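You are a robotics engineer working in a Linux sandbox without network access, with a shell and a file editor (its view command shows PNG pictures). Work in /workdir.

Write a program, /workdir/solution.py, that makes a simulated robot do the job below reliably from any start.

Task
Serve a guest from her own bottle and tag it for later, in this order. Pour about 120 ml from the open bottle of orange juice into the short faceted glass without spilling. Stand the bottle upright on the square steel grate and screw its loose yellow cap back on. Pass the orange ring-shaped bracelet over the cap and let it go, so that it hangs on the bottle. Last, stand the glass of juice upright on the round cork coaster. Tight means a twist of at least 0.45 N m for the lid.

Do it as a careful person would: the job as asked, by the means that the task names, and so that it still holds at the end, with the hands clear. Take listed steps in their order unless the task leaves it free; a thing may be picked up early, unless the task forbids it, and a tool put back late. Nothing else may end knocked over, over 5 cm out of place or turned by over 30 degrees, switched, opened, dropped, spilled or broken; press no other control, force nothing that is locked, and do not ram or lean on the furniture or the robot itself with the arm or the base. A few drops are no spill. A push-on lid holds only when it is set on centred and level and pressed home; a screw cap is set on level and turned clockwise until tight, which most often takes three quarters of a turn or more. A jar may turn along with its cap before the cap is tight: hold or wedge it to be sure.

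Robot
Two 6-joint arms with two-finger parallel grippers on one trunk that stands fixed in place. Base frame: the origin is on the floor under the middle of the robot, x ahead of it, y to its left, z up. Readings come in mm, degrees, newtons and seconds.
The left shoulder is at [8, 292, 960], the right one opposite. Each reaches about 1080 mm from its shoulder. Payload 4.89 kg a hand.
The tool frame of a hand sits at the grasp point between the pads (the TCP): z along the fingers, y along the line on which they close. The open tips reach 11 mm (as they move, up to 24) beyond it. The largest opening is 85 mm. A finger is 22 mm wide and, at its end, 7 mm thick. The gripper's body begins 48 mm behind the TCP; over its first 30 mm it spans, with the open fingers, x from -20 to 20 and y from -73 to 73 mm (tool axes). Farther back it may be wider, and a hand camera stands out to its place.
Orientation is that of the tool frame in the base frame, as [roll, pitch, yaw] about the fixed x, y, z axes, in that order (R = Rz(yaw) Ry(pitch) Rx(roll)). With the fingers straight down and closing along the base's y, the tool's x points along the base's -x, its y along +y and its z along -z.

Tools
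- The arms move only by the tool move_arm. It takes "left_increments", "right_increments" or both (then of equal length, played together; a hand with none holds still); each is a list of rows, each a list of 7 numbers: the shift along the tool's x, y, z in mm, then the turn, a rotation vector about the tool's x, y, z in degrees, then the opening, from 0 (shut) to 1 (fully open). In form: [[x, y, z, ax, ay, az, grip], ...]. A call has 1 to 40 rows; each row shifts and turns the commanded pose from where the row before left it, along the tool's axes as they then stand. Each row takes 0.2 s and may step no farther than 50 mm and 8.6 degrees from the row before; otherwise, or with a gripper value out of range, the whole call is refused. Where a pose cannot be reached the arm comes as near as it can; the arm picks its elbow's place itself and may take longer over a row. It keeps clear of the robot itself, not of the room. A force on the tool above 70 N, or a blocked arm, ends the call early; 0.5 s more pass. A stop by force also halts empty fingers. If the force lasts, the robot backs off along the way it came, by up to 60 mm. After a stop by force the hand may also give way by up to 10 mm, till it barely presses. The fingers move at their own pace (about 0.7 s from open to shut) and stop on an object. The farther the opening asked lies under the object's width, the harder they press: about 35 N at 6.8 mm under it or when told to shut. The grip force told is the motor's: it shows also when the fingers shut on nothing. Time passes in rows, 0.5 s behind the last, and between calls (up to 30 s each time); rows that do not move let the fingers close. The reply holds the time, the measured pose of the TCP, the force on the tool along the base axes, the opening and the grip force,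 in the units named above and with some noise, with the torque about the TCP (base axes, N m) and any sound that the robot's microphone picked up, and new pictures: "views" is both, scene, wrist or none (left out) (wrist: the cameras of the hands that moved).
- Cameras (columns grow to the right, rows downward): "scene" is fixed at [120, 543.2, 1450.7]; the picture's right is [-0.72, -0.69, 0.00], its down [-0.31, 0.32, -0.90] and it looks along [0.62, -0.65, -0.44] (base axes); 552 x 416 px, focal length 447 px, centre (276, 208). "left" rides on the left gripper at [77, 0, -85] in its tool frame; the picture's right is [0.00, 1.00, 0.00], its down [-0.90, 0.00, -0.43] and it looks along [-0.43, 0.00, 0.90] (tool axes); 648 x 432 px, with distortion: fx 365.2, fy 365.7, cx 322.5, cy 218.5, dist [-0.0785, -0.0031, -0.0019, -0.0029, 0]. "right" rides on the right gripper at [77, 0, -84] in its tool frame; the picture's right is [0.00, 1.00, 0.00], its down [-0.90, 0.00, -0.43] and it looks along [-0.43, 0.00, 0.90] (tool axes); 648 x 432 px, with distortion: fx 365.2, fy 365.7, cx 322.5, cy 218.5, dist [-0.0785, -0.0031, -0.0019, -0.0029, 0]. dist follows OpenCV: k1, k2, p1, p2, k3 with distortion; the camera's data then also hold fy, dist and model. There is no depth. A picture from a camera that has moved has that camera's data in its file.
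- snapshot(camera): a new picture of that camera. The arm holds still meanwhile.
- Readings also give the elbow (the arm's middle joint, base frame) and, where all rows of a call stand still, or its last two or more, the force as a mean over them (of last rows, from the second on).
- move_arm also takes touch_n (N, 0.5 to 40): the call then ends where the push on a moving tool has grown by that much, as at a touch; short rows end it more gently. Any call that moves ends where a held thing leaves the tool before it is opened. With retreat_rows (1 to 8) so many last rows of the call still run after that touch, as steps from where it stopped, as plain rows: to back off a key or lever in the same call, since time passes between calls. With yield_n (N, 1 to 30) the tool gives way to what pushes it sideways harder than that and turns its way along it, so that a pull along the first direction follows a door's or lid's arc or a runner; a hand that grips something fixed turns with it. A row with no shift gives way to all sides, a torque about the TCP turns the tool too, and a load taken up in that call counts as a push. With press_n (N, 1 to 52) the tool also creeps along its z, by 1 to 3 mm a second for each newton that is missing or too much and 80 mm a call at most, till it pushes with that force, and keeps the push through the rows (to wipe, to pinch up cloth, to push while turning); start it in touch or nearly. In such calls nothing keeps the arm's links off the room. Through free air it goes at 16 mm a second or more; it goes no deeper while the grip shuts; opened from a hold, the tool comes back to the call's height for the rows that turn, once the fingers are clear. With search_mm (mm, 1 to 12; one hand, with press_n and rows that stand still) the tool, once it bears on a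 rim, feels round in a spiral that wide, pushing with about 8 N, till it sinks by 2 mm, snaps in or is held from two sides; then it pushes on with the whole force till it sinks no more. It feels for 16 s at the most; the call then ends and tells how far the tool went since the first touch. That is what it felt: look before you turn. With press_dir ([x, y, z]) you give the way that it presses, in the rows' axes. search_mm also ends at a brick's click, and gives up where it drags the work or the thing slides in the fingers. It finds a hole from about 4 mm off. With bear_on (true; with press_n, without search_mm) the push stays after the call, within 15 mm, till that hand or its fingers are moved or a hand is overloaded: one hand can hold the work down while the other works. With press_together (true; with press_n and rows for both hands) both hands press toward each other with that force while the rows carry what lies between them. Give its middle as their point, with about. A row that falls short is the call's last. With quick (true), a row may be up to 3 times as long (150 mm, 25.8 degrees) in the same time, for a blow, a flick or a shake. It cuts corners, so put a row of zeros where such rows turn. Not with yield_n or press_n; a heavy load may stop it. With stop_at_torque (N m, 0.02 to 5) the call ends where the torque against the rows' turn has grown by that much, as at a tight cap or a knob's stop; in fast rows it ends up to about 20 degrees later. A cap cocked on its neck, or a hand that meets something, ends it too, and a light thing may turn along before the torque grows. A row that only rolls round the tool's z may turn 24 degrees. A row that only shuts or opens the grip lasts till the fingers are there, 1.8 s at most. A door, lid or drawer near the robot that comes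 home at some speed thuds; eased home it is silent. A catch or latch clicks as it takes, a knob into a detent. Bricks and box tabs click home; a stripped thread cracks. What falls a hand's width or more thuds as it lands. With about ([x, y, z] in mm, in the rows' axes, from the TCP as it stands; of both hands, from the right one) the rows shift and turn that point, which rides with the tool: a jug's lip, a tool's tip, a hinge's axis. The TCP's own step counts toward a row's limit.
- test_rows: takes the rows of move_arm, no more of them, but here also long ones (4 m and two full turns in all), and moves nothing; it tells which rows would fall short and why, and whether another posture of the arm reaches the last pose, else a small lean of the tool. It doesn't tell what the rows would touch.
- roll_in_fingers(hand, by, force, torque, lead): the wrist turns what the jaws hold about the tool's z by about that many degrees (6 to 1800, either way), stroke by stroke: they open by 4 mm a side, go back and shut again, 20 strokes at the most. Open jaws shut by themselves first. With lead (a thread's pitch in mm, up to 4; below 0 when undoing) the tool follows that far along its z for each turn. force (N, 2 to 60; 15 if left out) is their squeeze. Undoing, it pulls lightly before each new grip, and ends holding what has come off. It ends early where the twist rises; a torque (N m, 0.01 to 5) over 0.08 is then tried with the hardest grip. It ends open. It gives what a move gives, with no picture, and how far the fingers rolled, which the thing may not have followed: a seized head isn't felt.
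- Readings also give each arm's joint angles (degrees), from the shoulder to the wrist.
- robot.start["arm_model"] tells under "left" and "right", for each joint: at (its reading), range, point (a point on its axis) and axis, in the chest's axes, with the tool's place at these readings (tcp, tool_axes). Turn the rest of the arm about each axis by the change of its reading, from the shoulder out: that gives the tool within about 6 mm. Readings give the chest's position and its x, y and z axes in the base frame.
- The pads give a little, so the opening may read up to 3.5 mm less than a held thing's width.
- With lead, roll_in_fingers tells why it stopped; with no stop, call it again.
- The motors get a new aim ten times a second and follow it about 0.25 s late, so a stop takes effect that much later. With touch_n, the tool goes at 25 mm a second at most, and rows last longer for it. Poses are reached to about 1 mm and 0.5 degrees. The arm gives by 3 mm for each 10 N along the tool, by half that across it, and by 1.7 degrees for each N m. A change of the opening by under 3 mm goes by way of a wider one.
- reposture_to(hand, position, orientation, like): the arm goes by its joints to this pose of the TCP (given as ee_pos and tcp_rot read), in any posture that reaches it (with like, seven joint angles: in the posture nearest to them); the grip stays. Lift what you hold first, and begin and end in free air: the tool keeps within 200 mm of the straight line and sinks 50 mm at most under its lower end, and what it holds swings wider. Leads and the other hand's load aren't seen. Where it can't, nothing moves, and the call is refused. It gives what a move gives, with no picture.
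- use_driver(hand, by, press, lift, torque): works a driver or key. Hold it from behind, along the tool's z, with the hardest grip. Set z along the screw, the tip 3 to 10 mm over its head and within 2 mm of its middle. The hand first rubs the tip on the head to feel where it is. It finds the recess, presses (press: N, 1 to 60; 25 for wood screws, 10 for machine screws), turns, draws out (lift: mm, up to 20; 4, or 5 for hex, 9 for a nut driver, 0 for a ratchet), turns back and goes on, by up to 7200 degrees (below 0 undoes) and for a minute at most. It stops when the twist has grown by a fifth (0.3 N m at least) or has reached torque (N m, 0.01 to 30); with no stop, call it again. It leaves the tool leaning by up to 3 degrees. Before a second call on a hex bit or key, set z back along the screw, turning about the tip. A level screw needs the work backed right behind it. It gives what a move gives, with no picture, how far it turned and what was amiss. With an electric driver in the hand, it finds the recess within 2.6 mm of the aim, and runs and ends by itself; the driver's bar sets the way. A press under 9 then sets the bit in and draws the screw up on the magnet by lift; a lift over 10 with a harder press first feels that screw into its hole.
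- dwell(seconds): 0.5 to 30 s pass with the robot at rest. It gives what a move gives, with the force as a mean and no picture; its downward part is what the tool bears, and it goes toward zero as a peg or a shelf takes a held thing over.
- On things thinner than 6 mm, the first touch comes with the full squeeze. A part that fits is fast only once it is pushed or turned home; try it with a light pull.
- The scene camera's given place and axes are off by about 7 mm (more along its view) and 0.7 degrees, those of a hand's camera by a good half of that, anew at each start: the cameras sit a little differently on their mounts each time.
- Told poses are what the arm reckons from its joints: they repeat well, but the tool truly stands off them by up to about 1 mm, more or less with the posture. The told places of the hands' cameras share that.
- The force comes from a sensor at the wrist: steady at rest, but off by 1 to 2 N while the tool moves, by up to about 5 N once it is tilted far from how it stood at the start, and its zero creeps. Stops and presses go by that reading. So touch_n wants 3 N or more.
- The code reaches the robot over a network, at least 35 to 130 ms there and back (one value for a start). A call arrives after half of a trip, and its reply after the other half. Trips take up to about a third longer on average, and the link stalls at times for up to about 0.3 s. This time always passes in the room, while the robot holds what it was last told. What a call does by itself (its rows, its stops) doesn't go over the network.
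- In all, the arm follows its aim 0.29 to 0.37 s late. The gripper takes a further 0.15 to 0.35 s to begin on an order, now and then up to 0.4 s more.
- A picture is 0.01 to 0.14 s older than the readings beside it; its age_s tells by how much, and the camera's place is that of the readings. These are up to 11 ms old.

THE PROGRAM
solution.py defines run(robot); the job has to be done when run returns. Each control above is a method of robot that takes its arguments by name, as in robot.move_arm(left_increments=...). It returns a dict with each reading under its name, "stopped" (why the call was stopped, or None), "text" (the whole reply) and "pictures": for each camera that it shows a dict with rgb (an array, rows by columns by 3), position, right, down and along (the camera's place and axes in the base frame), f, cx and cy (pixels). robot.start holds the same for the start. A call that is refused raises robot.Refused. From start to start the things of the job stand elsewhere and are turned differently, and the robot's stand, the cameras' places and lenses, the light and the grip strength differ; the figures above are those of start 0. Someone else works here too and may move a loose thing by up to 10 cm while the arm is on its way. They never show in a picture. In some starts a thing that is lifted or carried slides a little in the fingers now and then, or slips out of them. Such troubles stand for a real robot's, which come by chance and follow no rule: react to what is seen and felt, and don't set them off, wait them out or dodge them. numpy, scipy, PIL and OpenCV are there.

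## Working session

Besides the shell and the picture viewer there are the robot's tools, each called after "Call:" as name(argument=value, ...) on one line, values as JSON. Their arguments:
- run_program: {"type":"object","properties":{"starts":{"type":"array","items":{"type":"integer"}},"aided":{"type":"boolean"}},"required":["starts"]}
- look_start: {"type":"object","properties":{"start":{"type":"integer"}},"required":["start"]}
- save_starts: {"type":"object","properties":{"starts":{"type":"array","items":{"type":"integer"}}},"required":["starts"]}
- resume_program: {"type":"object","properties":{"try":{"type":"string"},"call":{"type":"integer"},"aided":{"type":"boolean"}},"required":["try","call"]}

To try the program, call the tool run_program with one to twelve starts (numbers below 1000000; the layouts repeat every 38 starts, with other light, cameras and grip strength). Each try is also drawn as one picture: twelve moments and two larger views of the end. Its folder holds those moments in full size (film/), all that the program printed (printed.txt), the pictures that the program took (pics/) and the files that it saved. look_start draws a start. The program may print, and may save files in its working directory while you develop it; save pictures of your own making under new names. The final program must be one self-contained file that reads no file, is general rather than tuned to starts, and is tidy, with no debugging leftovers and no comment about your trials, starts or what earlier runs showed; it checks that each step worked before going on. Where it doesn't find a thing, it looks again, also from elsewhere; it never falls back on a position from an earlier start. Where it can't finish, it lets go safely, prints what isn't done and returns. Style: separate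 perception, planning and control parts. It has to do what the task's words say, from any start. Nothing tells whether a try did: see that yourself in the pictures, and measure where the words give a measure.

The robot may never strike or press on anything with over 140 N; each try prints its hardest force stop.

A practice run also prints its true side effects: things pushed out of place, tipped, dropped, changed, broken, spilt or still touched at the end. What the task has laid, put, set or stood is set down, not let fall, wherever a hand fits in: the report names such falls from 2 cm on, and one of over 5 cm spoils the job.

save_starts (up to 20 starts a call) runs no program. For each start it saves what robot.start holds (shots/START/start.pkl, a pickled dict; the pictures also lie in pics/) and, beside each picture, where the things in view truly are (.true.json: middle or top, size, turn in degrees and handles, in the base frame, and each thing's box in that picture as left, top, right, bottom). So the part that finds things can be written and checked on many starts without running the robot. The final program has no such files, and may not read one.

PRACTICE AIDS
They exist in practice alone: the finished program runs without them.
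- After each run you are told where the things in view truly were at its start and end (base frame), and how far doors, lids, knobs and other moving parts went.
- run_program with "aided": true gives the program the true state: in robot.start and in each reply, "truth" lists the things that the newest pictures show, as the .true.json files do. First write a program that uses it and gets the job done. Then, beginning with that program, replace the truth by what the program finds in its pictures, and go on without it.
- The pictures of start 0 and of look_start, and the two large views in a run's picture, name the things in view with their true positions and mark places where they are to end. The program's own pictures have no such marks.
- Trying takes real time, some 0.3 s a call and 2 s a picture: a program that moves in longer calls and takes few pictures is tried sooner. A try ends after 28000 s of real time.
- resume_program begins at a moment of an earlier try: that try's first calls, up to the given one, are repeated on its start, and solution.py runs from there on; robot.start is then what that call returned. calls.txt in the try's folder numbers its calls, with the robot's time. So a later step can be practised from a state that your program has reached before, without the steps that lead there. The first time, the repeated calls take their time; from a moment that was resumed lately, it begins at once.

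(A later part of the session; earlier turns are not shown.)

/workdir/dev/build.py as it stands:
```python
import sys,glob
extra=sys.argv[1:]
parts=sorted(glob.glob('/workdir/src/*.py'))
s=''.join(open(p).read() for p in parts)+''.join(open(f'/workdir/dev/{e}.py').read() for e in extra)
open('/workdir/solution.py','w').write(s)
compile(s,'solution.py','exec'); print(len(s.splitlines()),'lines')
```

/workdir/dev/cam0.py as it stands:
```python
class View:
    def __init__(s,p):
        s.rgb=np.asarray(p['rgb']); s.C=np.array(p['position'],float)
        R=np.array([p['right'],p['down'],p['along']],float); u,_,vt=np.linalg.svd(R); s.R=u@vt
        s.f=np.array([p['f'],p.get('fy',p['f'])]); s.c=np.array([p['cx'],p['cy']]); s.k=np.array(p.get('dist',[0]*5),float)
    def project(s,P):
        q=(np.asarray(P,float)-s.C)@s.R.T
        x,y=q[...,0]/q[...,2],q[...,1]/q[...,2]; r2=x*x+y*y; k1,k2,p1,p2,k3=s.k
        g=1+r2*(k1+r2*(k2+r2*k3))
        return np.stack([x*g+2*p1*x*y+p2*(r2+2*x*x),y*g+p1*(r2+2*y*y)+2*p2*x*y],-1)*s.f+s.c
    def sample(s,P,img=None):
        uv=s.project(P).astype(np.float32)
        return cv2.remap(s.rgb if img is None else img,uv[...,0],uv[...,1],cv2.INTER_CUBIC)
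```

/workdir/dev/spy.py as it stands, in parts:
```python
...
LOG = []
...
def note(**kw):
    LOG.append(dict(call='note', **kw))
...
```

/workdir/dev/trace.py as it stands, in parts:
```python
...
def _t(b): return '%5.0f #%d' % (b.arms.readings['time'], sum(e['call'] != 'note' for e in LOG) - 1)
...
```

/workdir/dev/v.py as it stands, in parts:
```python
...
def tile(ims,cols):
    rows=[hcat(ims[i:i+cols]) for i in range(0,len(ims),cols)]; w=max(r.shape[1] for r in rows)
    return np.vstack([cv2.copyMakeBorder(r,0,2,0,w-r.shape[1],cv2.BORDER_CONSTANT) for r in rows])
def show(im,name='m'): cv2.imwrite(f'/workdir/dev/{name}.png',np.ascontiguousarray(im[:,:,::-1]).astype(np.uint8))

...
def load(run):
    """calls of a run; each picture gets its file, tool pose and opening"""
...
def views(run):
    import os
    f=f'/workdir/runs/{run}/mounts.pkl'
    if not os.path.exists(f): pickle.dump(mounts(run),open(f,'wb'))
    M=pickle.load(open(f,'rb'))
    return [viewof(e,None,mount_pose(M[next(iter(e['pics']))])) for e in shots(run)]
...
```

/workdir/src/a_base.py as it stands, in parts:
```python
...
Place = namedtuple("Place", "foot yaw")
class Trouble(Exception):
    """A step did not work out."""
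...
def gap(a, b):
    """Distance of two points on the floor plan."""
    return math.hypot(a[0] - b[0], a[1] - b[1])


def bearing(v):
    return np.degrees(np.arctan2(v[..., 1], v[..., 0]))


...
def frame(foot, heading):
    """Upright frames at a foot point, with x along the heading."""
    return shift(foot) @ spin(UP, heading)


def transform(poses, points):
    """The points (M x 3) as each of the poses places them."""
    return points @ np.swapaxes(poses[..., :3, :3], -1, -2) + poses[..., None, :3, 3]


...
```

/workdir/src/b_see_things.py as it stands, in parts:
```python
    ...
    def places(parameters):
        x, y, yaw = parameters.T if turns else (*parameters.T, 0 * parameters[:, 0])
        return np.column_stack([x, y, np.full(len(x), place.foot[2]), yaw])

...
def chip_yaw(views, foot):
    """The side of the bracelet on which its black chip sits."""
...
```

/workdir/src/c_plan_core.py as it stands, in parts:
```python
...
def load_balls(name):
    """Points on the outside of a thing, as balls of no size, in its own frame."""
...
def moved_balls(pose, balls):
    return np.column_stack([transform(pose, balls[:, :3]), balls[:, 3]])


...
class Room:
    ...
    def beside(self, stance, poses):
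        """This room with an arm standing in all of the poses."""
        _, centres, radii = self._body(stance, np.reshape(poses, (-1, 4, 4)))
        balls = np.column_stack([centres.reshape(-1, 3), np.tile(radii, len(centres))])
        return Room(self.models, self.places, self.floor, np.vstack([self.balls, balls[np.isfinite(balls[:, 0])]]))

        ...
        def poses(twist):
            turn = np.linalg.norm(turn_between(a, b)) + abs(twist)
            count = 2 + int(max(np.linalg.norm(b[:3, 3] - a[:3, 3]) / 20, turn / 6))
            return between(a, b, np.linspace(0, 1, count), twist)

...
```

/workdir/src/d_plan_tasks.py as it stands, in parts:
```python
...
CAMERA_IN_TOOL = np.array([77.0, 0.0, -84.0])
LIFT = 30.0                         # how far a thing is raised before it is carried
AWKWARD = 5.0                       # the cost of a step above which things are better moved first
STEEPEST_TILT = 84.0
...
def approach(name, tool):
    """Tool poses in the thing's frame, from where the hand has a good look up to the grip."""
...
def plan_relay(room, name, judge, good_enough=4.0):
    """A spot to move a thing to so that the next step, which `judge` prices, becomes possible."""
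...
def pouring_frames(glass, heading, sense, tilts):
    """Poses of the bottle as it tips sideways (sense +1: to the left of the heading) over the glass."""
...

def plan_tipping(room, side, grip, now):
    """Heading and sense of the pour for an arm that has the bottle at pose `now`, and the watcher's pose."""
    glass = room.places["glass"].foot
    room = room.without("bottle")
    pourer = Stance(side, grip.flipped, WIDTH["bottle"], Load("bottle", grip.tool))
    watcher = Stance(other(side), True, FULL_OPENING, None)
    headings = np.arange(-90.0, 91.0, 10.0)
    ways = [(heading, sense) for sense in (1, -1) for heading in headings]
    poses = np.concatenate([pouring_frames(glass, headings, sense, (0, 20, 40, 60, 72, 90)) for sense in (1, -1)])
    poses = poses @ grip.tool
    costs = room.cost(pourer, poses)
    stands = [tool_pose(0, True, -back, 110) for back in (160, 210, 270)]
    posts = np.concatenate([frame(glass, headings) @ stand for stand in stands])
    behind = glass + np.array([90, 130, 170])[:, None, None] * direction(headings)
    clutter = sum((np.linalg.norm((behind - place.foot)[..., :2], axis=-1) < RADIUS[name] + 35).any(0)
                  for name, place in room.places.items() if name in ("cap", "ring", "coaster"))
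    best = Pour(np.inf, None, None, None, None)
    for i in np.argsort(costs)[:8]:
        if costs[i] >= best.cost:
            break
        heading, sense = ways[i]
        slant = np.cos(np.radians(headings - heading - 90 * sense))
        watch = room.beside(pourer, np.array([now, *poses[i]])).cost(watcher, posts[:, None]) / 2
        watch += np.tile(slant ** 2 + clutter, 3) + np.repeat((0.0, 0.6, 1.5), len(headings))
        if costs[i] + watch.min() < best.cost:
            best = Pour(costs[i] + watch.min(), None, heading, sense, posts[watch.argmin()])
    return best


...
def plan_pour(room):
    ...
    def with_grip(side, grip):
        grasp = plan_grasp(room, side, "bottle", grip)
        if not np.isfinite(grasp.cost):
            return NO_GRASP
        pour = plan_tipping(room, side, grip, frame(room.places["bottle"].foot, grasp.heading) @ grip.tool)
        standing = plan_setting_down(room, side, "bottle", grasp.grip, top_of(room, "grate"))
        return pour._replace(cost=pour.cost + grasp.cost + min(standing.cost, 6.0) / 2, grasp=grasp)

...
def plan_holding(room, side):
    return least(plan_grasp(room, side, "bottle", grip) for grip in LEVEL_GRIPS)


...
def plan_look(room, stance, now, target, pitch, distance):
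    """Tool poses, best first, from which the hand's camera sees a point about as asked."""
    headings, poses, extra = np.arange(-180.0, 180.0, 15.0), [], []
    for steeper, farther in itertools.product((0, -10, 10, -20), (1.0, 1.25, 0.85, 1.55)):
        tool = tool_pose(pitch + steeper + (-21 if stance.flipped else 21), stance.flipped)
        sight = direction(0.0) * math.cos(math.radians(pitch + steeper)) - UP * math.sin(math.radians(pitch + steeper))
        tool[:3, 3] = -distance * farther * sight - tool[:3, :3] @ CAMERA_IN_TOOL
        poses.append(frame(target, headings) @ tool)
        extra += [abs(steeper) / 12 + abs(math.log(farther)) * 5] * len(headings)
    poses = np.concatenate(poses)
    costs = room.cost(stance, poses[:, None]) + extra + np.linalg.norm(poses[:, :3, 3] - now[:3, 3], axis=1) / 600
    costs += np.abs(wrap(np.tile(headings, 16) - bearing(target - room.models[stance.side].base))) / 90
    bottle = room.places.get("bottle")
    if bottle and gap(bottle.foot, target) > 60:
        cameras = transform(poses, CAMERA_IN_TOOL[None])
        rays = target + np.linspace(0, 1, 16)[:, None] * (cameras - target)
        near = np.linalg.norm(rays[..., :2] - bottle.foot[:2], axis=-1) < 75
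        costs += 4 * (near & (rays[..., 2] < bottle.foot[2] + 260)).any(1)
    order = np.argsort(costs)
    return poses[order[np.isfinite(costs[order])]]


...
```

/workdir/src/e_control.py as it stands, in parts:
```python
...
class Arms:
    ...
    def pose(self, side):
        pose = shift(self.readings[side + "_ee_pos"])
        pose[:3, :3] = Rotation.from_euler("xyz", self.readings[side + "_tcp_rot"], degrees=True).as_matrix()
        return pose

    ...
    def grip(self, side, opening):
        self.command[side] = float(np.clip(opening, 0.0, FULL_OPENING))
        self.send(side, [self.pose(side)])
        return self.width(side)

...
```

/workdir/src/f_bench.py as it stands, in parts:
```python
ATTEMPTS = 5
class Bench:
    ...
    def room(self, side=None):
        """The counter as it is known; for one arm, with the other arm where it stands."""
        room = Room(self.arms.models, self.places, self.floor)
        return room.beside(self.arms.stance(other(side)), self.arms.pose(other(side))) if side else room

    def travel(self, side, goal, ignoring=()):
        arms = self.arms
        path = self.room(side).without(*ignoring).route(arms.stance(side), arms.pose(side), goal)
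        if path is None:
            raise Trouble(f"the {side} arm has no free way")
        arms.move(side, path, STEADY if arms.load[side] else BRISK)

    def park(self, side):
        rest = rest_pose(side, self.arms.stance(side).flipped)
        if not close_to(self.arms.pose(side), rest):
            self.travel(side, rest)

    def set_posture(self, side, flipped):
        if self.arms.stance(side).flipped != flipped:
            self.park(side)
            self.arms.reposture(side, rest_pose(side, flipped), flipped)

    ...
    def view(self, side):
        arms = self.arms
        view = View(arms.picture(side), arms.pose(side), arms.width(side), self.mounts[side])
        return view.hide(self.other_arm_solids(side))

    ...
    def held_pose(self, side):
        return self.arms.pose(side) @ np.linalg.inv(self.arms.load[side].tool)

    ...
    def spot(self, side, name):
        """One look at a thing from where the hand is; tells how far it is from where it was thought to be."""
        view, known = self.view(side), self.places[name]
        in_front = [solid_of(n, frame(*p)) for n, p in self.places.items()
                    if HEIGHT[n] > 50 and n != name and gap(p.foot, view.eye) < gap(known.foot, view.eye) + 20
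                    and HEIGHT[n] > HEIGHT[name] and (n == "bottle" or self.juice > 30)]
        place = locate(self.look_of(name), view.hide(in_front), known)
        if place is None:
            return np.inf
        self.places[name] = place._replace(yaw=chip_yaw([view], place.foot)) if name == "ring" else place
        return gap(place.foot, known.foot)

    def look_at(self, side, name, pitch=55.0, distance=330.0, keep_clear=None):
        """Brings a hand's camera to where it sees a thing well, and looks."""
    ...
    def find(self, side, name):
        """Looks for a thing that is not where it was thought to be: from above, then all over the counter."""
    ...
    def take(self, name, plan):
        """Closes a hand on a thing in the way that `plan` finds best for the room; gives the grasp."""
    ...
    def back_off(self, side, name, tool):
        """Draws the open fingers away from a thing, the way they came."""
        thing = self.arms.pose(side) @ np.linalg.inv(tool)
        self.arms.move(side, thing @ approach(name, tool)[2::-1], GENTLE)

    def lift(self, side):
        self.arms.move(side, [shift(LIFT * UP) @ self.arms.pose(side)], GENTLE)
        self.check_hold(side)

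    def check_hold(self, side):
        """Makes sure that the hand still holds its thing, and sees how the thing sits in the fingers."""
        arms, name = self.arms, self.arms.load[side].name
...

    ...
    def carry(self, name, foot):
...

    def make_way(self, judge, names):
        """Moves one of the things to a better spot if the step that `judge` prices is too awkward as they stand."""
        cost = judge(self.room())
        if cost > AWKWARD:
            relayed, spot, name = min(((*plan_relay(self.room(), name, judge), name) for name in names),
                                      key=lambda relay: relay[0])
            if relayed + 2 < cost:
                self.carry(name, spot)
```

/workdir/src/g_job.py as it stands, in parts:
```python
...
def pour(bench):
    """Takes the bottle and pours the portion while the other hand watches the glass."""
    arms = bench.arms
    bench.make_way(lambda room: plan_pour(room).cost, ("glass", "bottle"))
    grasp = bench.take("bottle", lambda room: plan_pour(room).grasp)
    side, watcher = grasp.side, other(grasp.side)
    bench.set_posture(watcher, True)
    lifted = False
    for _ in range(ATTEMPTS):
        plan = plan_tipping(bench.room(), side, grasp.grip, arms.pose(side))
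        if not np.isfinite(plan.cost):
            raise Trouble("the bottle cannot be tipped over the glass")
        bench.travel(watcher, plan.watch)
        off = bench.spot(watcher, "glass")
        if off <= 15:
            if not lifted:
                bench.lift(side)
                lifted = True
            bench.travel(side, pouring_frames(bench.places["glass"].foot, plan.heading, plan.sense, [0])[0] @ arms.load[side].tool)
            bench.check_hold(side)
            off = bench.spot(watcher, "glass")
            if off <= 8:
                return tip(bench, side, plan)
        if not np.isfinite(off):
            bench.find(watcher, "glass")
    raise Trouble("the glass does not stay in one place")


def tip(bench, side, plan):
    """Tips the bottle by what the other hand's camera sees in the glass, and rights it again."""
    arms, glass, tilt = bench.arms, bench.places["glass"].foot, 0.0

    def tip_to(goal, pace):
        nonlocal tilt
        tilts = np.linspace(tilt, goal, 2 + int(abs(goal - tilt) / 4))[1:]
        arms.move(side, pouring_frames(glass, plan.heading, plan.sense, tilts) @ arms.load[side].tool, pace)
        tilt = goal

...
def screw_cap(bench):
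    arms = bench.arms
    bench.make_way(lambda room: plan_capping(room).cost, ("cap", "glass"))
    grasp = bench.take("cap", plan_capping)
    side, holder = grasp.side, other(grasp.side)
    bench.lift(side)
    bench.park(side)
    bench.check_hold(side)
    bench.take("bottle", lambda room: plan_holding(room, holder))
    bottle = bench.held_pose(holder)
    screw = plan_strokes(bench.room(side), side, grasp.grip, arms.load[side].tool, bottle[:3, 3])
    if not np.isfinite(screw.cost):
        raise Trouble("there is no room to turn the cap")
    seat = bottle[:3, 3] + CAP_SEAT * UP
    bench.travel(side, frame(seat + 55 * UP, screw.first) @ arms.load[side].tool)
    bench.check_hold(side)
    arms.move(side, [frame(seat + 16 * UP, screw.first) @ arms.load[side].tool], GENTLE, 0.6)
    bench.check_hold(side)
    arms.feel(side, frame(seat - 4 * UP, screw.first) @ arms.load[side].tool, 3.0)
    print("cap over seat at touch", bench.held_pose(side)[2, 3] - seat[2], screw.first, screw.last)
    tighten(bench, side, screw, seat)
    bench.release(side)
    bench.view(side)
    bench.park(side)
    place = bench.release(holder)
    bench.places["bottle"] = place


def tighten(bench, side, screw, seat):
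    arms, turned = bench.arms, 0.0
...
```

```bash
cd /workdir; python - <<'E'
import re
p='src/d_plan_tasks.py'; s=open(p).read()
s=s.replace('''def plan_tipping(room, side, grip, now):
    """Heading and sense of the pour for an arm that has the bottle at pose `now`, and the watcher's pose."""''','''def plan_tipping(room, side, grip):
    """Heading and sense of the pour for the arm that has the bottle, and the pose of the hand that watches."""''')
s=s.replace("room.beside(pourer, np.array([now, *poses[i]]))","room.beside(pourer, poses[i])")
s=s.replace('''plan_tipping(room, side, grip, frame(room.places["bottle"].foot, grasp.heading) @ grip.tool)''','plan_tipping(room, side, grip)')
open(p,'w').write(s)
p='src/g_job.py'; s=open(p).read()
a=s.index('    bench.set_posture(watcher, True)\n'); b=s.index('def tip(')
s=s[:a]+'''    bench.lift(side)
    bench.set_posture(watcher, True)
    for _ in range(ATTEMPTS):
        plan = plan_tipping(bench.room(), side, grasp.grip)
        if not np.isfinite(plan.cost):
            raise Trouble("the bottle cannot be tipped over the glass")
        upright = pouring_frames(bench.places["glass"].foot, plan.heading, plan.sense, [0]) @ arms.load[side].tool
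        off = bench.look_at(watcher, "glass", 40.0, keep_clear=upright)
        if off <= 15:
            bench.travel(side, upright[0])
            bench.check_hold(side)
            bench.travel(watcher, plan.watch)
            off = bench.spot(watcher, "glass")
            if off <= 15:
                return tip(bench, side, plan)
        if not np.isfinite(off):
            bench.find(watcher, "glass")
    raise Trouble("the glass does not stay in one place")


'''+s[b:]
open(p,'w').write(s)
E
cat dev/t6.py; python dev/build.py spy trace
```

```text
import pickle,time,json,sys
for f in ('a_base','c_plan_core','d_plan_tasks'): exec(open(f'/workdir/src/{f}.py').read())
np.set_printoptions(precision=1,suppress=True,linewidth=200)
KEY={'bottle':'bottle','glass':'glass','grate':'grate','bracelet':'ring','coaster':'coaster','lid':'cap'}
def truth(s):
    T={}
    for c in ['scene','left','right']:
        for t in json.load(open(f'/workdir/shots/{s}/pics/000_{c}.true.json'))['things']: T[KEY[t['name'].split()[-1]]]=Place(np.array([*t['centre'][:2],900.]),t['yaw']+(90 if 'brace' in t['name'] else 0))
    return T
exec(open('/workdir/dev/cam0.py').read())
def cap(d):
    v=View(d['pictures']['scene']); f=v.rgb.astype(float)+5
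    x,y=np.meshgrid(np.arange(400,1000,2.),np.arange(-450,300,2.)); o=v.sample(np.stack([x,y,0*x+912],-1)).astype(np.float32)+5
    ye=(o[...,1]-o[...,2])/(o[...,1]+o[...,2]); sc=cv2.blur(ye,(13,13))-cv2.blur(ye,(41,41)); i=np.unravel_index(sc.argmax(),sc.shape)
    return Place(np.array([x[i],y[i],900.]),0)
def dip(g): return round(math.degrees(math.asin(-g.tool[2,2]))) if g else None
def S(g): return 'NONE' if not np.isfinite(g.cost) else '%s d%d h%d c%.1f'%(g.side[0],dip(g.grip),g.heading,g.cost)
if __name__=='__main__':
  for s in range(38):
    d=pickle.load(open(f'/workdir/shots/{s}/start.pkl','rb')); M={a:ArmModel(d,a) for a in SIDES}
    P=truth(s); P.setdefault('cap',cap(d)); R=Room(M,P); t=time.time()
    p=plan_pour(R); out='%2d pour %s'%(s,'NONE' if not np.isfinite(p.cost) else '%s | h%d s%d c%.1f'%(S(p.grasp),p.heading,p.sense,p.cost))
    if p.cost>4:
        c,spot=plan_relay(R,'glass',lambda r:plan_pour(r).cost); out+=' relay c%.1f %s'%(c,spot)
        if c+2<p.cost: R=R.having('glass',Place(spot,0)); p=plan_pour(R); out+=' -> '+S(p.grasp)
    best=least(plan_capping(R.having('bottle',Place(top_of(R,'grate'),y))) for y in (0,30,60))
    R=R.having('bottle',Place(top_of(R,'grate'),0))
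    out+=' || cap%s '%P['cap'].foot[:2].astype(int)+S(best)+' ring '+S(plan_tagging(R.without('cap')))+' glass '+S(plan_move(R.without('cap','ring'),'glass',top_of(R,'coaster')))
    print(out,'%.1fs'%(time.time()-t),flush=True)
1707 lines
```

Call:
run_program(starts=[0,2,5], aided=true)

```text
start 0: the program ran to its end; ended at 119 s after 80 calls; force stops 0; side effects: juice is still touched; picture: runs/009_start0/film.png
truly, at the start (base frame, mm): orange juice bottle middle [968.0, -76.0, 1016.0], turned -92.0 degrees; faceted glass middle [988.0, 198.0, 945.0], turned 94.0 degrees; drip tray grate middle [633.0, 40.0, 907.0], turned 84.0 degrees; guest bracelet middle [738.0, -346.0, 907.0], turned -23.0 degrees; coaster middle [839.0, 301.0, 903.0], turned -9.0 degrees
truly, at the end (base frame, mm): orange juice bottle middle [850.0, 59.0, 1046.0], turned -46.0 degrees; faceted glass middle [988.0, 198.0, 945.0], turned 94.0 degrees; drip tray grate middle [633.0, 40.0, 907.0], turned 84.0 degrees; guest bracelet middle [738.0, -346.0, 907.0], turned -23.0 degrees; coaster middle [839.0, 301.0, 903.0], turned -9.0 degrees; lid middle [750.0, -119.0, 907.0], turned -90.0 degrees
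   34 #23 found bottle [970.3 -75.9 900. ] err [2.3 0.1] yaw 0
   34 #23 found grate [634.1  40.7 900. ] err [1.1 0.7]
   34 #23 found coaster [839.6 300.6 900. ] err [ 0.6 -0.4]
   34 #23 found cap [ 750.7 -118.6  900. ] err [0.7 0.4]
   34 #23 found ring [ 740.2 -343.5  900. ] err [2.2 2.5]
   34 #23 found glass [989.4 199.9 900. ] err [1.4 1.9]
   47 #26 spot r bottle off 2.0 [970.5 -74.  900. ] err [2.5 2. ] yaw 8
   51 #29 spot r bottle off 1.1 [970.4 -75.  900. ] err [2.4 1. ] yaw -17
   58 #32 took bottle right dip 0 heading -9 cost 0.1 width 75.2
   74 #40 spot r bottle off 1.1 [850.8  60.1 900. ] err [1.8 2.1] yaw -4
   74 #40 put; juice 0
   81 #44 spot l bottle off 2.1 [851.1  58.  900. ] err [2.1 0. ] yaw 8
   84 #46 spot l bottle off 1.4 [850.9  56.6 900. ] err [ 1.9 -1.4] yaw -19
   89 #48 took bottle left dip 0 heading -50 cost 0.2 width 72.8
   96 #52 spot r glass off inf [989.4 199.9 900. ] err [1.4 1.9]
   98 #54 spot r glass off inf [989.4 199.9 900. ] err [1.4 1.9]
   99 #56 spot r glass off 5.4 [987.5 194.9 900. ] err [-0.5 -3.1]
  102 #58 spot r glass off inf [987.5 194.9 900. ] err [-0.5 -3.1]
  103 #60 spot r glass off inf [987.5 194.9 900. ] err [-0.5 -3.1]
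  104 #62 spot r glass off 0.8 [987.5 194.  900. ] err [-0.5 -4. ]
  106 #64 spot r glass off inf [987.5 194.  900. ] err [-0.5 -4. ]
  107 #66 spot r glass off inf [987.5 194.  900. ] err [-0.5 -4. ]
  110 #68 spot r glass off 1.2 [988.5 194.8 900. ] err [ 0.5 -3.2]
  112 #70 spot r glass off inf [988.5 194.8 900. ] err [ 0.5 -3.2]
  113 #72 spot r glass off inf [988.5 194.8 900. ] err [ 0.5 -3.2]
  114 #74 spot r glass off 0.9 [988.1 193.9 900. ] err [ 0.1 -4.1]
  116 #76 spot r glass off inf [988.1 193.9 900. ] err [ 0.1 -4.1]
  117 #78 spot r glass off inf [988.1 193.9 900. ] err [ 0.1 -4.1]
  119 #80 spot r glass off 2.5 [987.2 196.3 900. ] err [-0.8 -1.7]
Traceback (most recent call last):
  File "solution.py", line 1678, in run
    _real_run(Spy(robot))
    ~~~~~~~~~^^^^^^^^^^^^
  File "solution.py", line 1643, in run
    step(bench)
    ~~~~^^^^^^^
  File "solution.py", line 1513, in pour
    raise Trouble("the glass does not stay in one place")
<run_path>.Trouble: the glass does not stay in one place

calls 81 pics 34 wall 225 cpu 12 sim 118.9

start 2: the program ran to its end; ended at 125 s after 110 calls; force stops 0; side effects: none; picture: runs/009_start2/film.png
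truly, at the start (base frame, mm): orange juice bottle middle [967.0, -343.0, 1016.0], turned -101.0 degrees; faceted glass middle [946.0, -96.0, 945.0], turned -14.0 degrees; drip tray grate middle [718.0, -157.0, 907.0], turned 162.0 degrees; guest bracelet middle [773.0, -438.0, 907.0], turned 159.0 degrees; coaster middle [632.0, 175.0, 903.0], turned -60.0 degrees; lid middle [700.0, -280.0, 907.0], turned -90.0 degrees
truly, at the end (base frame, mm): orange juice bottle middle [708.0, -165.0, 1030.0], turned -61.0 degrees; faceted glass middle [946.0, -96.0, 945.0], turned -14.0 degrees; drip tray grate middle [718.0, -157.0, 907.0], turned 162.0 degrees; guest bracelet middle [773.0, -438.0, 907.0], turned 159.0 degrees; coaster middle [632.0, 175.0, 903.0], turned -60.0 degrees; lid middle [700.0, -280.0, 907.0], turned -90.0 degrees
   35 #22 found bottle [ 966.1 -344.6  900. ] err [-0.9 -1.6] yaw -0
   35 #22 found grate [ 714.  -158.2  900. ] err [-4.  -1.2]
   35 #22 found coaster [631.4 172.6 900. ] err [-0.6 -2.4]
   35 #22 found cap [ 696.2 -280.8  900. ] err [-3.8 -0.8]
   35 #22 found ring [ 768.6 -440.6  900. ] err [-4.4 -2.6]
   35 #22 found glass [ 943.5 -100.5  900. ] err [-2.5 -4.5]
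   46 #25 spot r bottle off 2.3 [ 968.2 -343.7  900. ] err [ 1.2 -0.7] yaw -1
   48 #27 spot r bottle off 5.0 [ 972.2 -346.8  900. ] err [ 5.2 -3.8] yaw -0
   54 #29 took bottle right dip 0 heading -11 cost 0.1 width 73.2
   60 #33 spot l glass off 3.5 [945.  -97.4 900. ] err [-1.  -1.4]
   65 #37 spot l glass off 0.9 [945.9 -97.6 900. ] err [-0.1 -1.6]
   60.0:0   63.0:0   66.0:0   69.0:0   70.0:0   71.0:0   72.0:0   73.0:0   74.0:1   75.0:17   75.5:28   75.5:35   75.5:42   75.5:43   76.0:45   76.5:54   77.0:59   77.5:66   77.5:76   77.5:82   77.5:84   77.5:90   77.5:90   78.0:95   78.0:97   78.5:102   78.5:106   78.5:110   78.5:115
  108 #102 spot l grate off 4.7 [ 712.7 -162.8  900. ] err [-5.3 -5.8]
  111 #105 spot l grate off 0.9 [ 712.9 -161.9  900. ] err [-5.1 -4.9]
  122 #109 spot r bottle off 4.2 [ 708.7 -162.8  914. ] err [0.7 2.2] yaw 2
  122 #109 put; juice 116
Traceback (most recent call last):
  File "solution.py", line 1678, in run
    _real_run(Spy(robot))
    ~~~~~~~~~^^^^^^^^^^^^
  File "solution.py", line 1643, in run
    step(bench)
    ~~~~^^^^^^^
  File "solution.py", line 1562, in screw_cap
    grasp = bench.take("cap", plan_capping)
  File "solution.py", line 1689, in g
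    r = f(self, *a, **k); after(self, r, *a, **k); return r
  File "solution.py", line 1384, in take
    heading = self.reach(name, grasp)
  File "solution.py", line 1401, in reach
    look, near, _, hold = approach(name, grip.tool)
    ^^^^^^^^^^^^^^^^^^^
ValueError: not enough values to unpack (expected 4, got 3)

calls 111 pics 52 wall 556 cpu 12 sim 125.3

start 5: the program ran to its end; ended at 153 s after 128 calls; force stops 0; side effects: none; picture: runs/009_start5/film.png
truly, at the start (base frame, mm): orange juice bottle middle [970.0, -402.0, 1016.0], turned -17.0 degrees; faceted glass middle [971.0, -57.0, 945.0], turned -71.0 degrees; drip tray grate middle [654.0, -43.0, 907.0], turned 112.0 degrees; guest bracelet middle [1060.0, -245.0, 907.0], turned -92.0 degrees; coaster middle [681.0, 189.0, 903.0], turned 78.0 degrees
truly, at the end (base frame, mm): orange juice bottle middle [653.0, -40.0, 1030.0], turned 57.0 degrees; faceted glass middle [971.0, -57.0, 945.0], turned -70.0 degrees; drip tray grate middle [654.0, -43.0, 907.0], turned 112.0 degrees; guest bracelet middle [1060.0, -245.0, 907.0], turned -92.0 degrees; coaster middle [681.0, 189.0, 903.0], turned 78.0 degrees; lid middle [798.0, -150.0, 907.0], turned -90.0 degrees
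   38 #22 found bottle [ 968.  -405.4  900. ] err [-2.  -3.4] yaw -6
   38 #22 found grate [656.5 -43.2 900. ] err [ 2.5 -0.2]
   38 #22 found coaster [682.5 189.7 900. ] err [1.5 0.7]
   38 #22 found cap [ 797.9 -149.6  900. ] err [-0.1  0.4]
   38 #22 found ring [1060.3 -246.4  900. ] err [ 0.3 -1.4]
   38 #22 found glass [973.3 -58.8 900. ] err [ 2.3 -1.8]
   50 #25 spot r bottle off 6.1 [ 974.1 -405.7  900. ] err [ 4.1 -3.7] yaw 16
   54 #28 spot r bottle off 3.1 [ 976.2 -403.4  900. ] err [ 6.2 -1.4] yaw -43
   60 #32 spot r bottle off 0.6 [ 975.9 -402.8  900. ] err [ 5.9 -0.8] yaw 3
   64 #36 spot r bottle off 4.0 [ 973.8 -406.3  900. ] err [ 3.8 -4.3] yaw -17
   68 #38 spot r bottle off 4.3 [ 970.7 -409.3  900. ] err [ 0.7 -7.3] yaw -40
   74 #41 took bottle right dip 0 heading -42 cost 0.1 width 76.8
   79 #45 spot l glass off 2.8 [971.3 -56.9 900. ] err [0.3 0.1]
   85 #49 spot l glass off 0.9 [971.7 -57.8 900. ] err [ 0.7 -0.8]
   60.0:0   63.0:0   66.0:0   69.0:0   70.0:0   71.0:0   72.0:0   73.0:0   74.0:9   74.5:20   74.5:27   74.5:33   74.5:37   75.0:39   75.5:41   76.0:48   76.5:55   77.0:65   77.0:73   77.0:78   77.0:82   77.5:85   77.5:94   77.5:95   77.5:97   77.5:105   77.5:104   77.5:110   77.5:113   78.0:114   78.5:115   79.0:124
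  134 #120 spot l grate off 5.1 [652.1 -40.6 900. ] err [-1.9  2.4]
  138 #123 spot l grate off 1.6 [650.5 -41.1 900. ] err [-3.5  1.9]
  150 #127 spot r bottle off 7.3 [658.5 -38.3 914. ] err [5.5 1.7] yaw 10
  150 #127 put; juice 120
Traceback (most recent call last):
  File "solution.py", line 1678, in run
    _real_run(Spy(robot))
    ~~~~~~~~~^^^^^^^^^^^^
  File "solution.py", line 1643, in run
    step(bench)
    ~~~~^^^^^^^
  File "solution.py", line 1562, in screw_cap
    grasp = bench.take("cap", plan_capping)
  File "solution.py", line 1689, in g
    r = f(self, *a, **k); after(self, r, *a, **k); return r
  File "solution.py", line 1384, in take
    heading = self.reach(name, grasp)
  File "solution.py", line 1401, in reach
    look, near, _, hold = approach(name, grip.tool)
    ^^^^^^^^^^^^^^^^^^^
ValueError: not enough values to unpack (expected 4, got 3)

calls 129 pics 58 wall 648 cpu 13 sim 152.6
```

View /workdir/runs/009_start2/film.png

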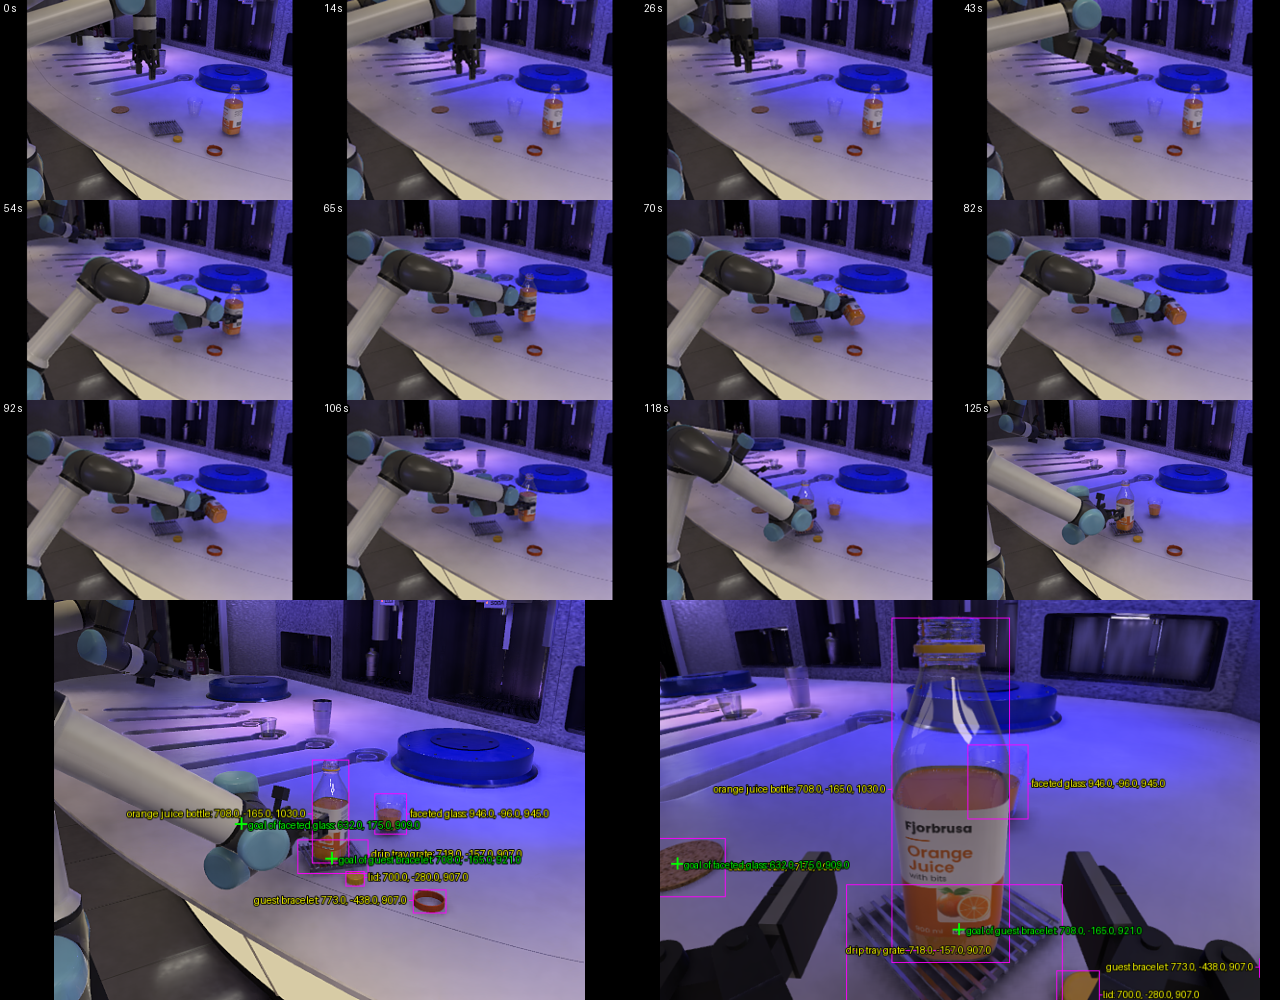

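```bash
cd /workdir; cat > dev/t16.py <<'E'
exec(open('/workdir/dev/v.py').read())
run=sys.argv[1]; idx=[int(a) for a in sys.argv[2:]]
ims=[]
for v in views(run):
    if v.e['n'] in idx:
        im=v.rgb.astype(np.uint8).copy(); cv2.putText(im,'#%d %s'%(v.e['n'],v.side),(3,15),0,0.5,(255,255,0)); ims.append(im)
show(tile(ims,2 if len(ims)<5 else 3))
E
python dev/t16.py 009_start0 26 29 52 54 56 40
```

```text
(no output)
```

View /workdir/dev/m.png

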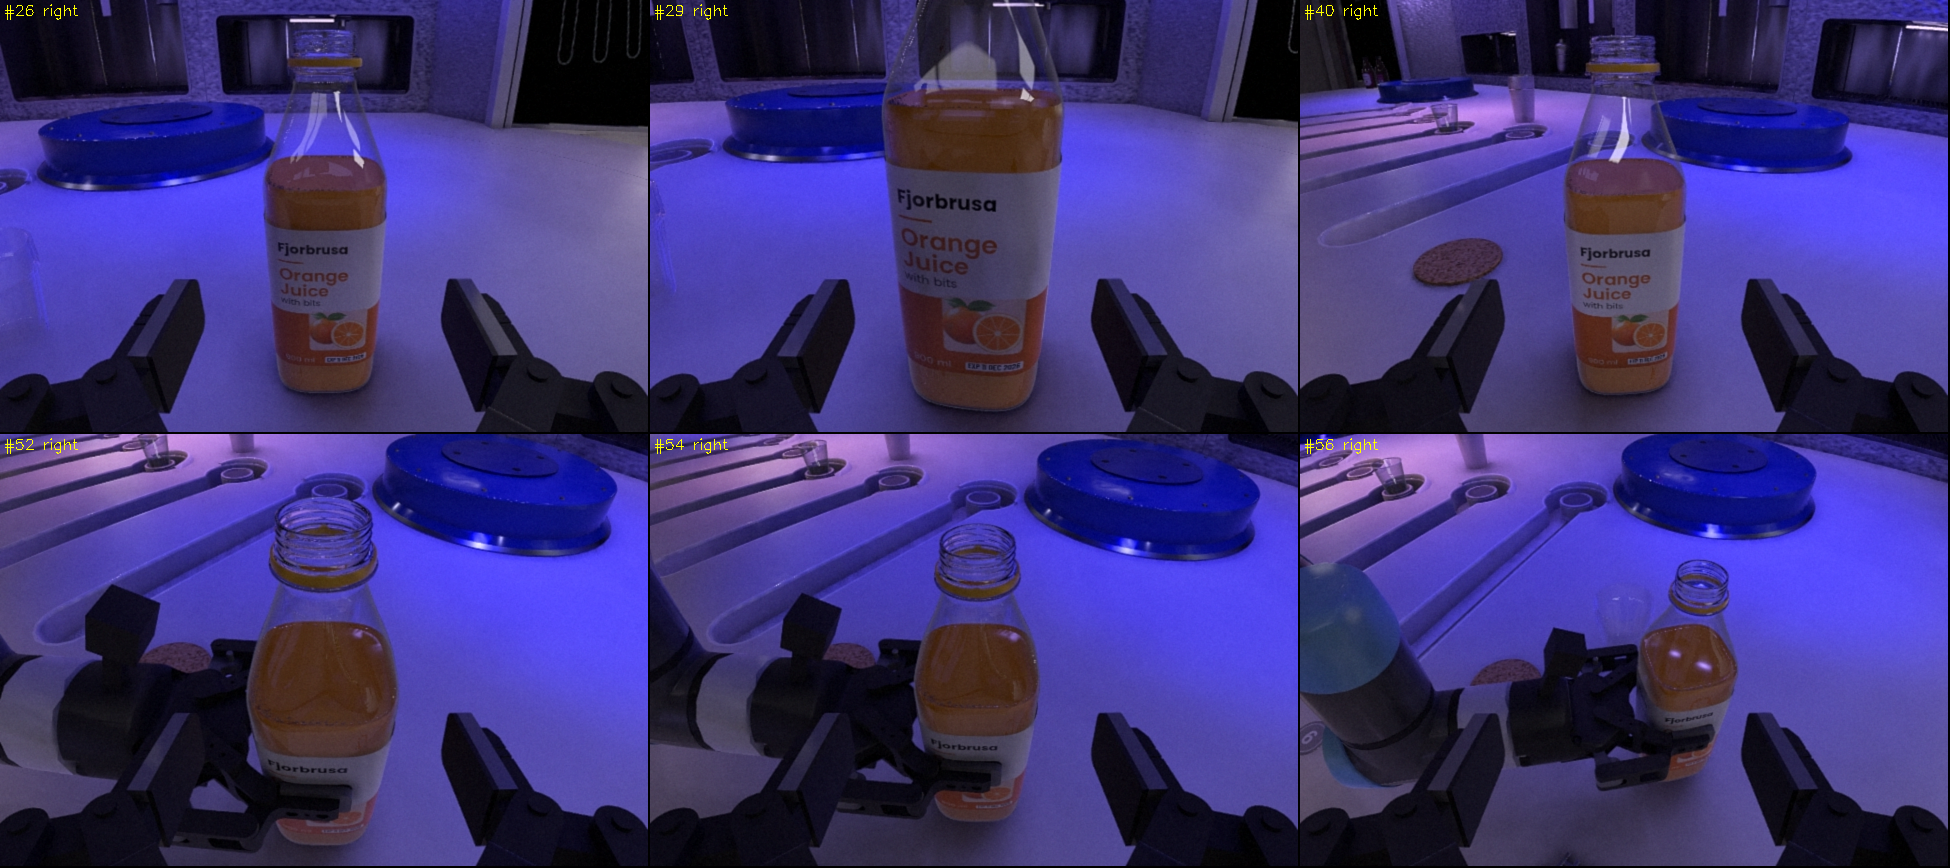

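```bash
cd /workdir; python dev/t6.py 2>&1 | cut -c1-200 | head -40
```

```text
 0 pour l d0 h-12 c3.7 | h30 s-1 c5.1 relay c2.1 [850.  60. 900.] -> r d0 h-2 c0.6 || cap[ 744 -116] r d90 h25 c0.5 ring r d90 h30 c0.3 glass l d16 h-50 c0.1 0.8s
 1 pour NONE relay c8.4 [730.  60. 900.] -> r d0 h11 c0.2 || cap[716 -64] r d45 h30 c12.1 ring r d48 h10 c2.0 glass l d16 h-30 c0.0 0.4s
 2 pour r d0 h-11 c0.1 | h10 s1 c1.5 || cap[ 700 -280] r d90 h50 c0.7 ring r d90 h30 c0.1 glass r d16 h50 c0.7 0.4s
 3 pour r d0 h41 c0.1 | h0 s1 c1.5 || cap[686 -52] r d75 h70 c3.3 ring r d75 h40 c0.6 glass l d16 h-15 c0.0 0.5s
 4 pour NONE relay c2.9 [910. 120. 900.] -> r d0 h18 c0.0 || cap[ 796 -160] r d75 h90 c4.0 ring r d75 h15 c0.5 glass l d16 h-20 c0.0 0.5s
 5 pour r d0 h-17 c0.1 | h10 s1 c1.4 || cap[ 802 -180] r d90 h20 c0.5 ring r d48 h15 c2.1 glass r d16 h25 c0.2 0.4s
 6 pour l d0 h-50 c1.2 | h30 s-1 c2.5 || cap[600 -22] l d90 h-40 c0.5 ring r d60 h35 c1.1 glass l d16 h-10 c0.1 0.5s
 7 pour NONE relay c7.1 [940. 150. 900.] -> r d0 h-15 c2.0 || cap[776  18] r d60 h80 c5.4 ring r d60 h30 c1.1 glass l d16 h-40 c0.2 1.0s
 8 pour r d0 h17 c0.0 | h10 s1 c1.4 || cap[700  48] r d90 h35 c0.5 ring r d90 h40 c0.0 glass l d16 h-45 c0.2 0.6s
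 9 pour r d0 h33 c1.8 | h30 s1 c3.2 || cap[718 -54] r d75 h75 c3.1 ring r d75 h25 c0.5 glass l d16 h-55 c0.4 0.5s
10 pour l d0 h-33 c0.0 | h20 s-1 c1.4 || cap[ 501 -100] l d90 h-50 c0.5 ring r d75 h25 c0.6 glass l d16 h-10 c0.0 0.6s
11 pour l d0 h-60 c0.6 | h30 s-1 c1.9 || cap[600  16] r d90 h20 c0.7 ring l d90 h-60 c0.0 glass l d16 h-10 c0.2 0.6s
12 pour l d0 h-39 c0.1 | h10 s-1 c1.4 || cap[784 -60] r d75 h25 c3.3 ring r d75 h10 c0.7 glass l d16 h-5 c0.0 0.4s
13 pour l d0 h-21 c0.2 | h20 s-1 c1.5 || cap[600  19] l d75 h-35 c2.5 ring l d75 h-55 c0.5 glass l d16 h-5 c1.3 0.4s
14 pour l d0 h-75 c1.0 | h30 s-1 c2.3 || cap[ 628 -110] r d90 h35 c0.5 ring r d75 h10 c0.5 glass l d16 h-45 c0.4 0.5s
15 pour r d0 h9 c0.0 | h10 s1 c1.4 || cap[600 -52] l d90 h-40 c1.5 ring r d75 h-5 c0.8 glass l d16 h-25 c0.1 0.6s
16 pour r d0 h18 c0.0 | h30 s1 c1.3 || cap[ 578 -100] r d90 h30 c0.5 ring r d75 h-5 c0.5 glass l d16 h-50 c0.2 0.5s
17 pour NONE relay c2.7 [880.   0. 900.] -> l d0 h28 c1.0 || cap[742  36] l d75 h-155 c3.5 ring r d90 h55 c0.1 glass l d16 h-35 c0.1 1.7s
18 pour l d0 h-13 c0.2 | h0 s-1 c2.3 || cap[ 704 -104] l d75 h-40 c3.1 ring l d48 h-55 c2.0 glass r d16 h20 c1.3 0.3s
19 pour l d0 h-14 c1.4 | h10 s-1 c2.7 || cap[812 132] l d75 h-130 c2.9 ring r d38 h30 c3.7 glass l d16 h-15 c0.2 0.3s
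20 pour l d0 h-45 c0.1 | h10 s-1 c1.7 || cap[750 -94] r d90 h25 c0.5 ring r d48 h-10 c2.1 glass l d28 h-35 c6.5 0.4s
21 pour r d0 h10 c0.1 | h0 s1 c1.4 || cap[ 566 -100] l d90 h-45 c0.5 ring r d75 h0 c0.5 glass l d28 h25 c6.6 0.6s
22 pour r d0 h10 c0.1 | h0 s1 c1.5 || cap[ 700 -225] r d75 h165 c3.0 ring r d90 h0 c0.0 glass r d12 h15 c3.1 0.4s
23 pour r d0 h-12 c6.0 | h30 s1 c7.3 relay c5.9 [ 850. -150.  900.] || cap[ 694 -114] l d75 h60 c3.1 ring r d75 h5 c0.5 glass r d16 h25 c0.1 1.4s
24 pour r d0 h43 c0.3 | h30 s1 c1.6 || cap[600 -89] r d90 h30 c0.5 ring r d90 h10 c0.0 glass l d16 h-25 c0.0 0.5s
25 pour r d0 h18 c0.1 | h10 s1 c1.5 || cap[ 564 -100] r d90 h105 c1.2 ring r d90 h-30 c0.1 glass l d16 h-20 c0.1 0.6s
26 pour r d0 h21 c0.9 | h10 s1 c2.2 || cap[ 716 -322] r d90 h10 c0.5 ring r d90 h55 c0.2 glass l d16 h-25 c0.0 0.5s
27 pour r d0 h-6 c0.8 | h30 s1 c2.2 || cap[ 607 -100] r d90 h30 c0.5 ring r d75 h5 c0.5 glass l d16 h-25 c0.1 0.5s
28 pour l d0 h-22 c0.9 | h30 s-1 c2.3 || cap[594   2] l d90 h-40 c0.9 ring l d90 h-30 c0.1 glass l d16 h-30 c0.4 0.6s
29 pour l d0 h-59 c1.3 | h10 s-1 c3.3 || cap[ 776 -140] l d60 h-40 c5.3 ring r d38 h-30 c4.7 glass l d12 h-10 c2.9 0.2s
30 pour NONE relay c3.0 [910.  30. 900.] -> r d0 h-37 c0.2 || cap[ 700 -216] r d90 h105 c1.3 ring r d90 h20 c0.4 glass l d16 h-25 c0.0 0.7s
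31 pour l d0 h-21 c0.0 | h30 s-1 c1.3 || cap[724 -62] r d90 h30 c0.5 ring r d90 h45 c0.1 glass l d16 h-15 c0.1 0.5s
32 pour r d0 h15 c0.1 | h10 s1 c1.4 || cap[ 710 -178] r d75 h120 c3.9 ring r d75 h-45 c0.7 glass l d16 h0 c0.1 0.4s
33 pour r d0 h18 c0.2 | h0 s1 c1.7 || cap[ 804 -132] r d90 h20 c0.5 ring r d90 h-10 c0.0 glass l d12 h-15 c2.4 0.5s
34 pour r d0 h7 c0.1 | h10 s1 c1.5 || cap[ 648 -132] r d90 h70 c0.7 ring r d75 h50 c0.6 glass l d16 h-55 c0.5 0.5s
35 pour r d0 h11 c0.0 | h30 s1 c1.4 || cap[651 -50] r d75 h30 c3.0 ring r d75 h5 c0.5 glass l d16 h-40 c0.1 0.5s
36 pour r d0 h49 c0.3 | h10 s1 c1.6 || cap[600 -58] l d90 h-40 c0.5 ring r d48 h0 c2.0 glass r d16 h30 c0.0 0.4s
37 pour l d0 h-32 c0.1 | h30 s-1 c1.5 || cap[ 643 -150] r d90 h45 c0.6 ring r d75 h10 c0.5 glass l d12 h-30 c3.2 0.5s
```

```bash
cd /workdir; python - <<'E'
exec(open('/workdir/dev/v.py').read())
L=load('009_start2')
for e in L:
    if e['call']=='snapshot' and e['n'] in (25,37,109): print(e['n'],json.dumps(e['truth'].get('bottle')))
prev=None
tot={}
for e in L:
    if e['call']=='note': continue
    if prev is not None: tot.setdefault(e['call'],[]).append(e['wall']-prev)
    prev=e['wall']
for k,v in tot.items(): print(k,len(v),np.sum(v),np.median(v))
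print([e['r']['text'] for e in L if e['call']=='move_arm'][-4])
E
```

```text
25 {"name": "orange juice bottle", "centre": [967.0, -343.0, 1016.0], "size": [74.0, 74.0, 233.0], "yaw": -101.0, "tilt": 0, "foot_top_z": [900.0, 1133.0]}
37 {"name": "orange juice bottle", "centre": [917.0, -224.0, 1046.0], "size": [74.0, 74.0, 233.0], "yaw": -101.0, "tilt": 0, "foot_top_z": [929.0, 1163.0]}
109 {"name": "orange juice bottle", "centre": [708.0, -165.0, 1030.0], "size": [74.0, 74.0, 233.0], "yaw": -61.0, "tilt": 0, "foot_top_z": [914.0, 1147.0]}
move_arm 58 418.86242723464966 6.42018187046051
snapshot 49 113.17187833786011 2.1870391368865967
reposture_to 2 11.432520866394043 5.7162604331970215
dwell 1 12.99491286277771 12.99491286277771
time: 116.5
left_ee_pos: [599.0, -43.4, 1065.6]
left_tcp_rot: [-179.6, -56.0, -45.3]
left_ft_force: [1.5, -0.4, 1.1]
left_torque: [0.13, 0.21, -0.11]
left_grip_width: 85.1
left_grasp_force: 0.1
left_joint angles: [23.9, 22.9, 0.0, 77.3, -25.6, -72.8, -12.3]
left_elbow: [207.9, 347.1, 1351.0]
right_ee_pos: [713.3, -162.6, 1009.3]
right_tcp_rot: [-127.6, -89.6, -22.7]
right_ft_force: [-0.4, 0.9, -1.6]
right_torque: [-0.13, 0.48, -0.14]
right_grip_width: 73.2
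right_grasp_force: 42.6
right_joint angles: [0.4, 19.6, 0.0, 110.0, 39.3, -60.7, 0.2]
right_elbow: [201.9, -412.0, 1360.1]
right joints allow a turn about the tool's z of: [170.0, -170.0]
chest position: [0.2, 0.0, 960.1]
chest axes: [[1.0, 0.0, -0.0001], [0.0, 1.0, 0.0], [0.0001, 0.0, 1.0]]
stopped in row 21 (right hand): the force on the tool changed by as much as was asked; the commanded pose now lies on the row's line, as far along as the tool got
```

```bash
cd /workdir; python - <<'E'
def edit(p,*pairs):
    s=open(p).read()
    for a,b in pairs:
        assert s.count(a)==1,(p,a,s.count(a)); s=s.replace(a,b)
    open(p,'w').write(s)
edit('src/d_plan_tasks.py',
('AWKWARD = 5.0 ','AWKWARD = 6.0 '),
('''    bottle = room.places.get("bottle")
    if bottle and gap(bottle.foot, target) > 60:
        cameras = transform(poses, CAMERA_IN_TOOL[None])
        rays = target + np.linspace(0, 1, 16)[:, None] * (cameras - target)
        near = np.linalg.norm(rays[..., :2] - bottle.foot[:2], axis=-1) < 75
        costs += 4 * (near & (rays[..., 2] < bottle.foot[2] + 260)).any(1)
    order = np.argsort(costs)
    return poses[order[np.isfinite(costs[order])]]
''','''    order = np.argsort(costs)[:np.isfinite(costs).sum()]
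    blocked = obstruction(room, transform(poses[order], CAMERA_IN_TOOL[None])[:, 0], target)
    return poses[order[np.argsort(costs[order] + 6 * blocked)]]


def obstruction(room, cameras, target):
    """For each camera, from 0 to 1, how much the bottle or the other arm is in the way of its view of a target."""
    balls = room.balls
    bottle = room.places.get("bottle")
    if bottle and gap(bottle.foot, target) > 60:
        balls = np.vstack([balls, moved_balls(frame(*bottle), load_balls("bottle"))])
    if not len(balls):
        return np.zeros(len(cameras))
    rays = target + np.linspace(0.15, 1, 14)[:, None] * (cameras[:, None] - target)
    clear = (cdist(rays.reshape(-1, 3), balls[:, :3]) - balls[:, 3]).reshape(len(cameras), -1, len(balls))
    return np.clip(1 - clear.min((1, 2)) / 60, 0, 1)
'''))
edit('src/f_bench.py',
('''        look, near, _, hold = approach(name, grip.tool)
''','''        look, near, *_, hold = approach(name, grip.tool)
'''),
('thing @ approach(name, tool)[2::-1]','thing @ approach(name, tool)[-2::-1]'),
('''        self.places[name] = place._replace(yaw=chip_yaw([view], place.foot)) if name == "ring" else place
        return gap(place.foot, known.foot)
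''','''        off = gap(place.foot, known.foot)
        if name == "ring":
            place = place._replace(yaw=chip_yaw([view], place.foot))
        elif name == "bottle" and off < 12:
            place = place._replace(yaw=known.yaw)
        self.places[name] = place
        return off
'''),
('''            relayed, spot, name = min(((*plan_relay(self.room(), name, judge), name) for name in names),
                                      key=lambda relay: relay[0])
            if relayed + 2 < cost:
                self.carry(name, spot)''','''            for name in names:
                relayed, spot = plan_relay(self.room(), name, judge)
                if relayed + 2 < cost:
                    return self.carry(name, spot)'''),
)
edit('src/g_job.py',
('''    bench.take("bottle", lambda room: plan_holding(room, holder))
    bottle = bench.held_pose(holder)
''','''    bench.take("bottle", lambda room: plan_holding(room, holder))
    bottle = bench.held_pose(holder)
    bench.places["bottle"] = Place(bottle[:3, 3], bearing(bottle[:3, 0]))
'''),
('''    bench.places["bottle"] = place
''','''    bench.places["bottle"] = place
    bench.view(holder)
    bench.park(holder)
'''))
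E
cat >> dev/trace.py <<'E'
def _step(f):
    def g(b):
        note(what='state', step=f.__name__, n=sum(e['call'] != 'note' for e in LOG) - 1, places={k: tuple(v) for k, v in b.places.items()}, mounts=dict(b.mounts), juice=b.juice,
             load={k: v and tuple(v) for k, v in b.arms.load.items()}, command=dict(b.arms.command))
        print(_t(b), '=====', f.__name__); return f(b)
    g.__name__ = f.__name__; return g
for _n in ('pour', 'stand_bottle', 'screw_cap', 'hang_bracelet', 'serve_glass'): globals()[_n] = _step(globals()[_n])
E
python dev/build.py spy trace
```

```text
1730 lines
```

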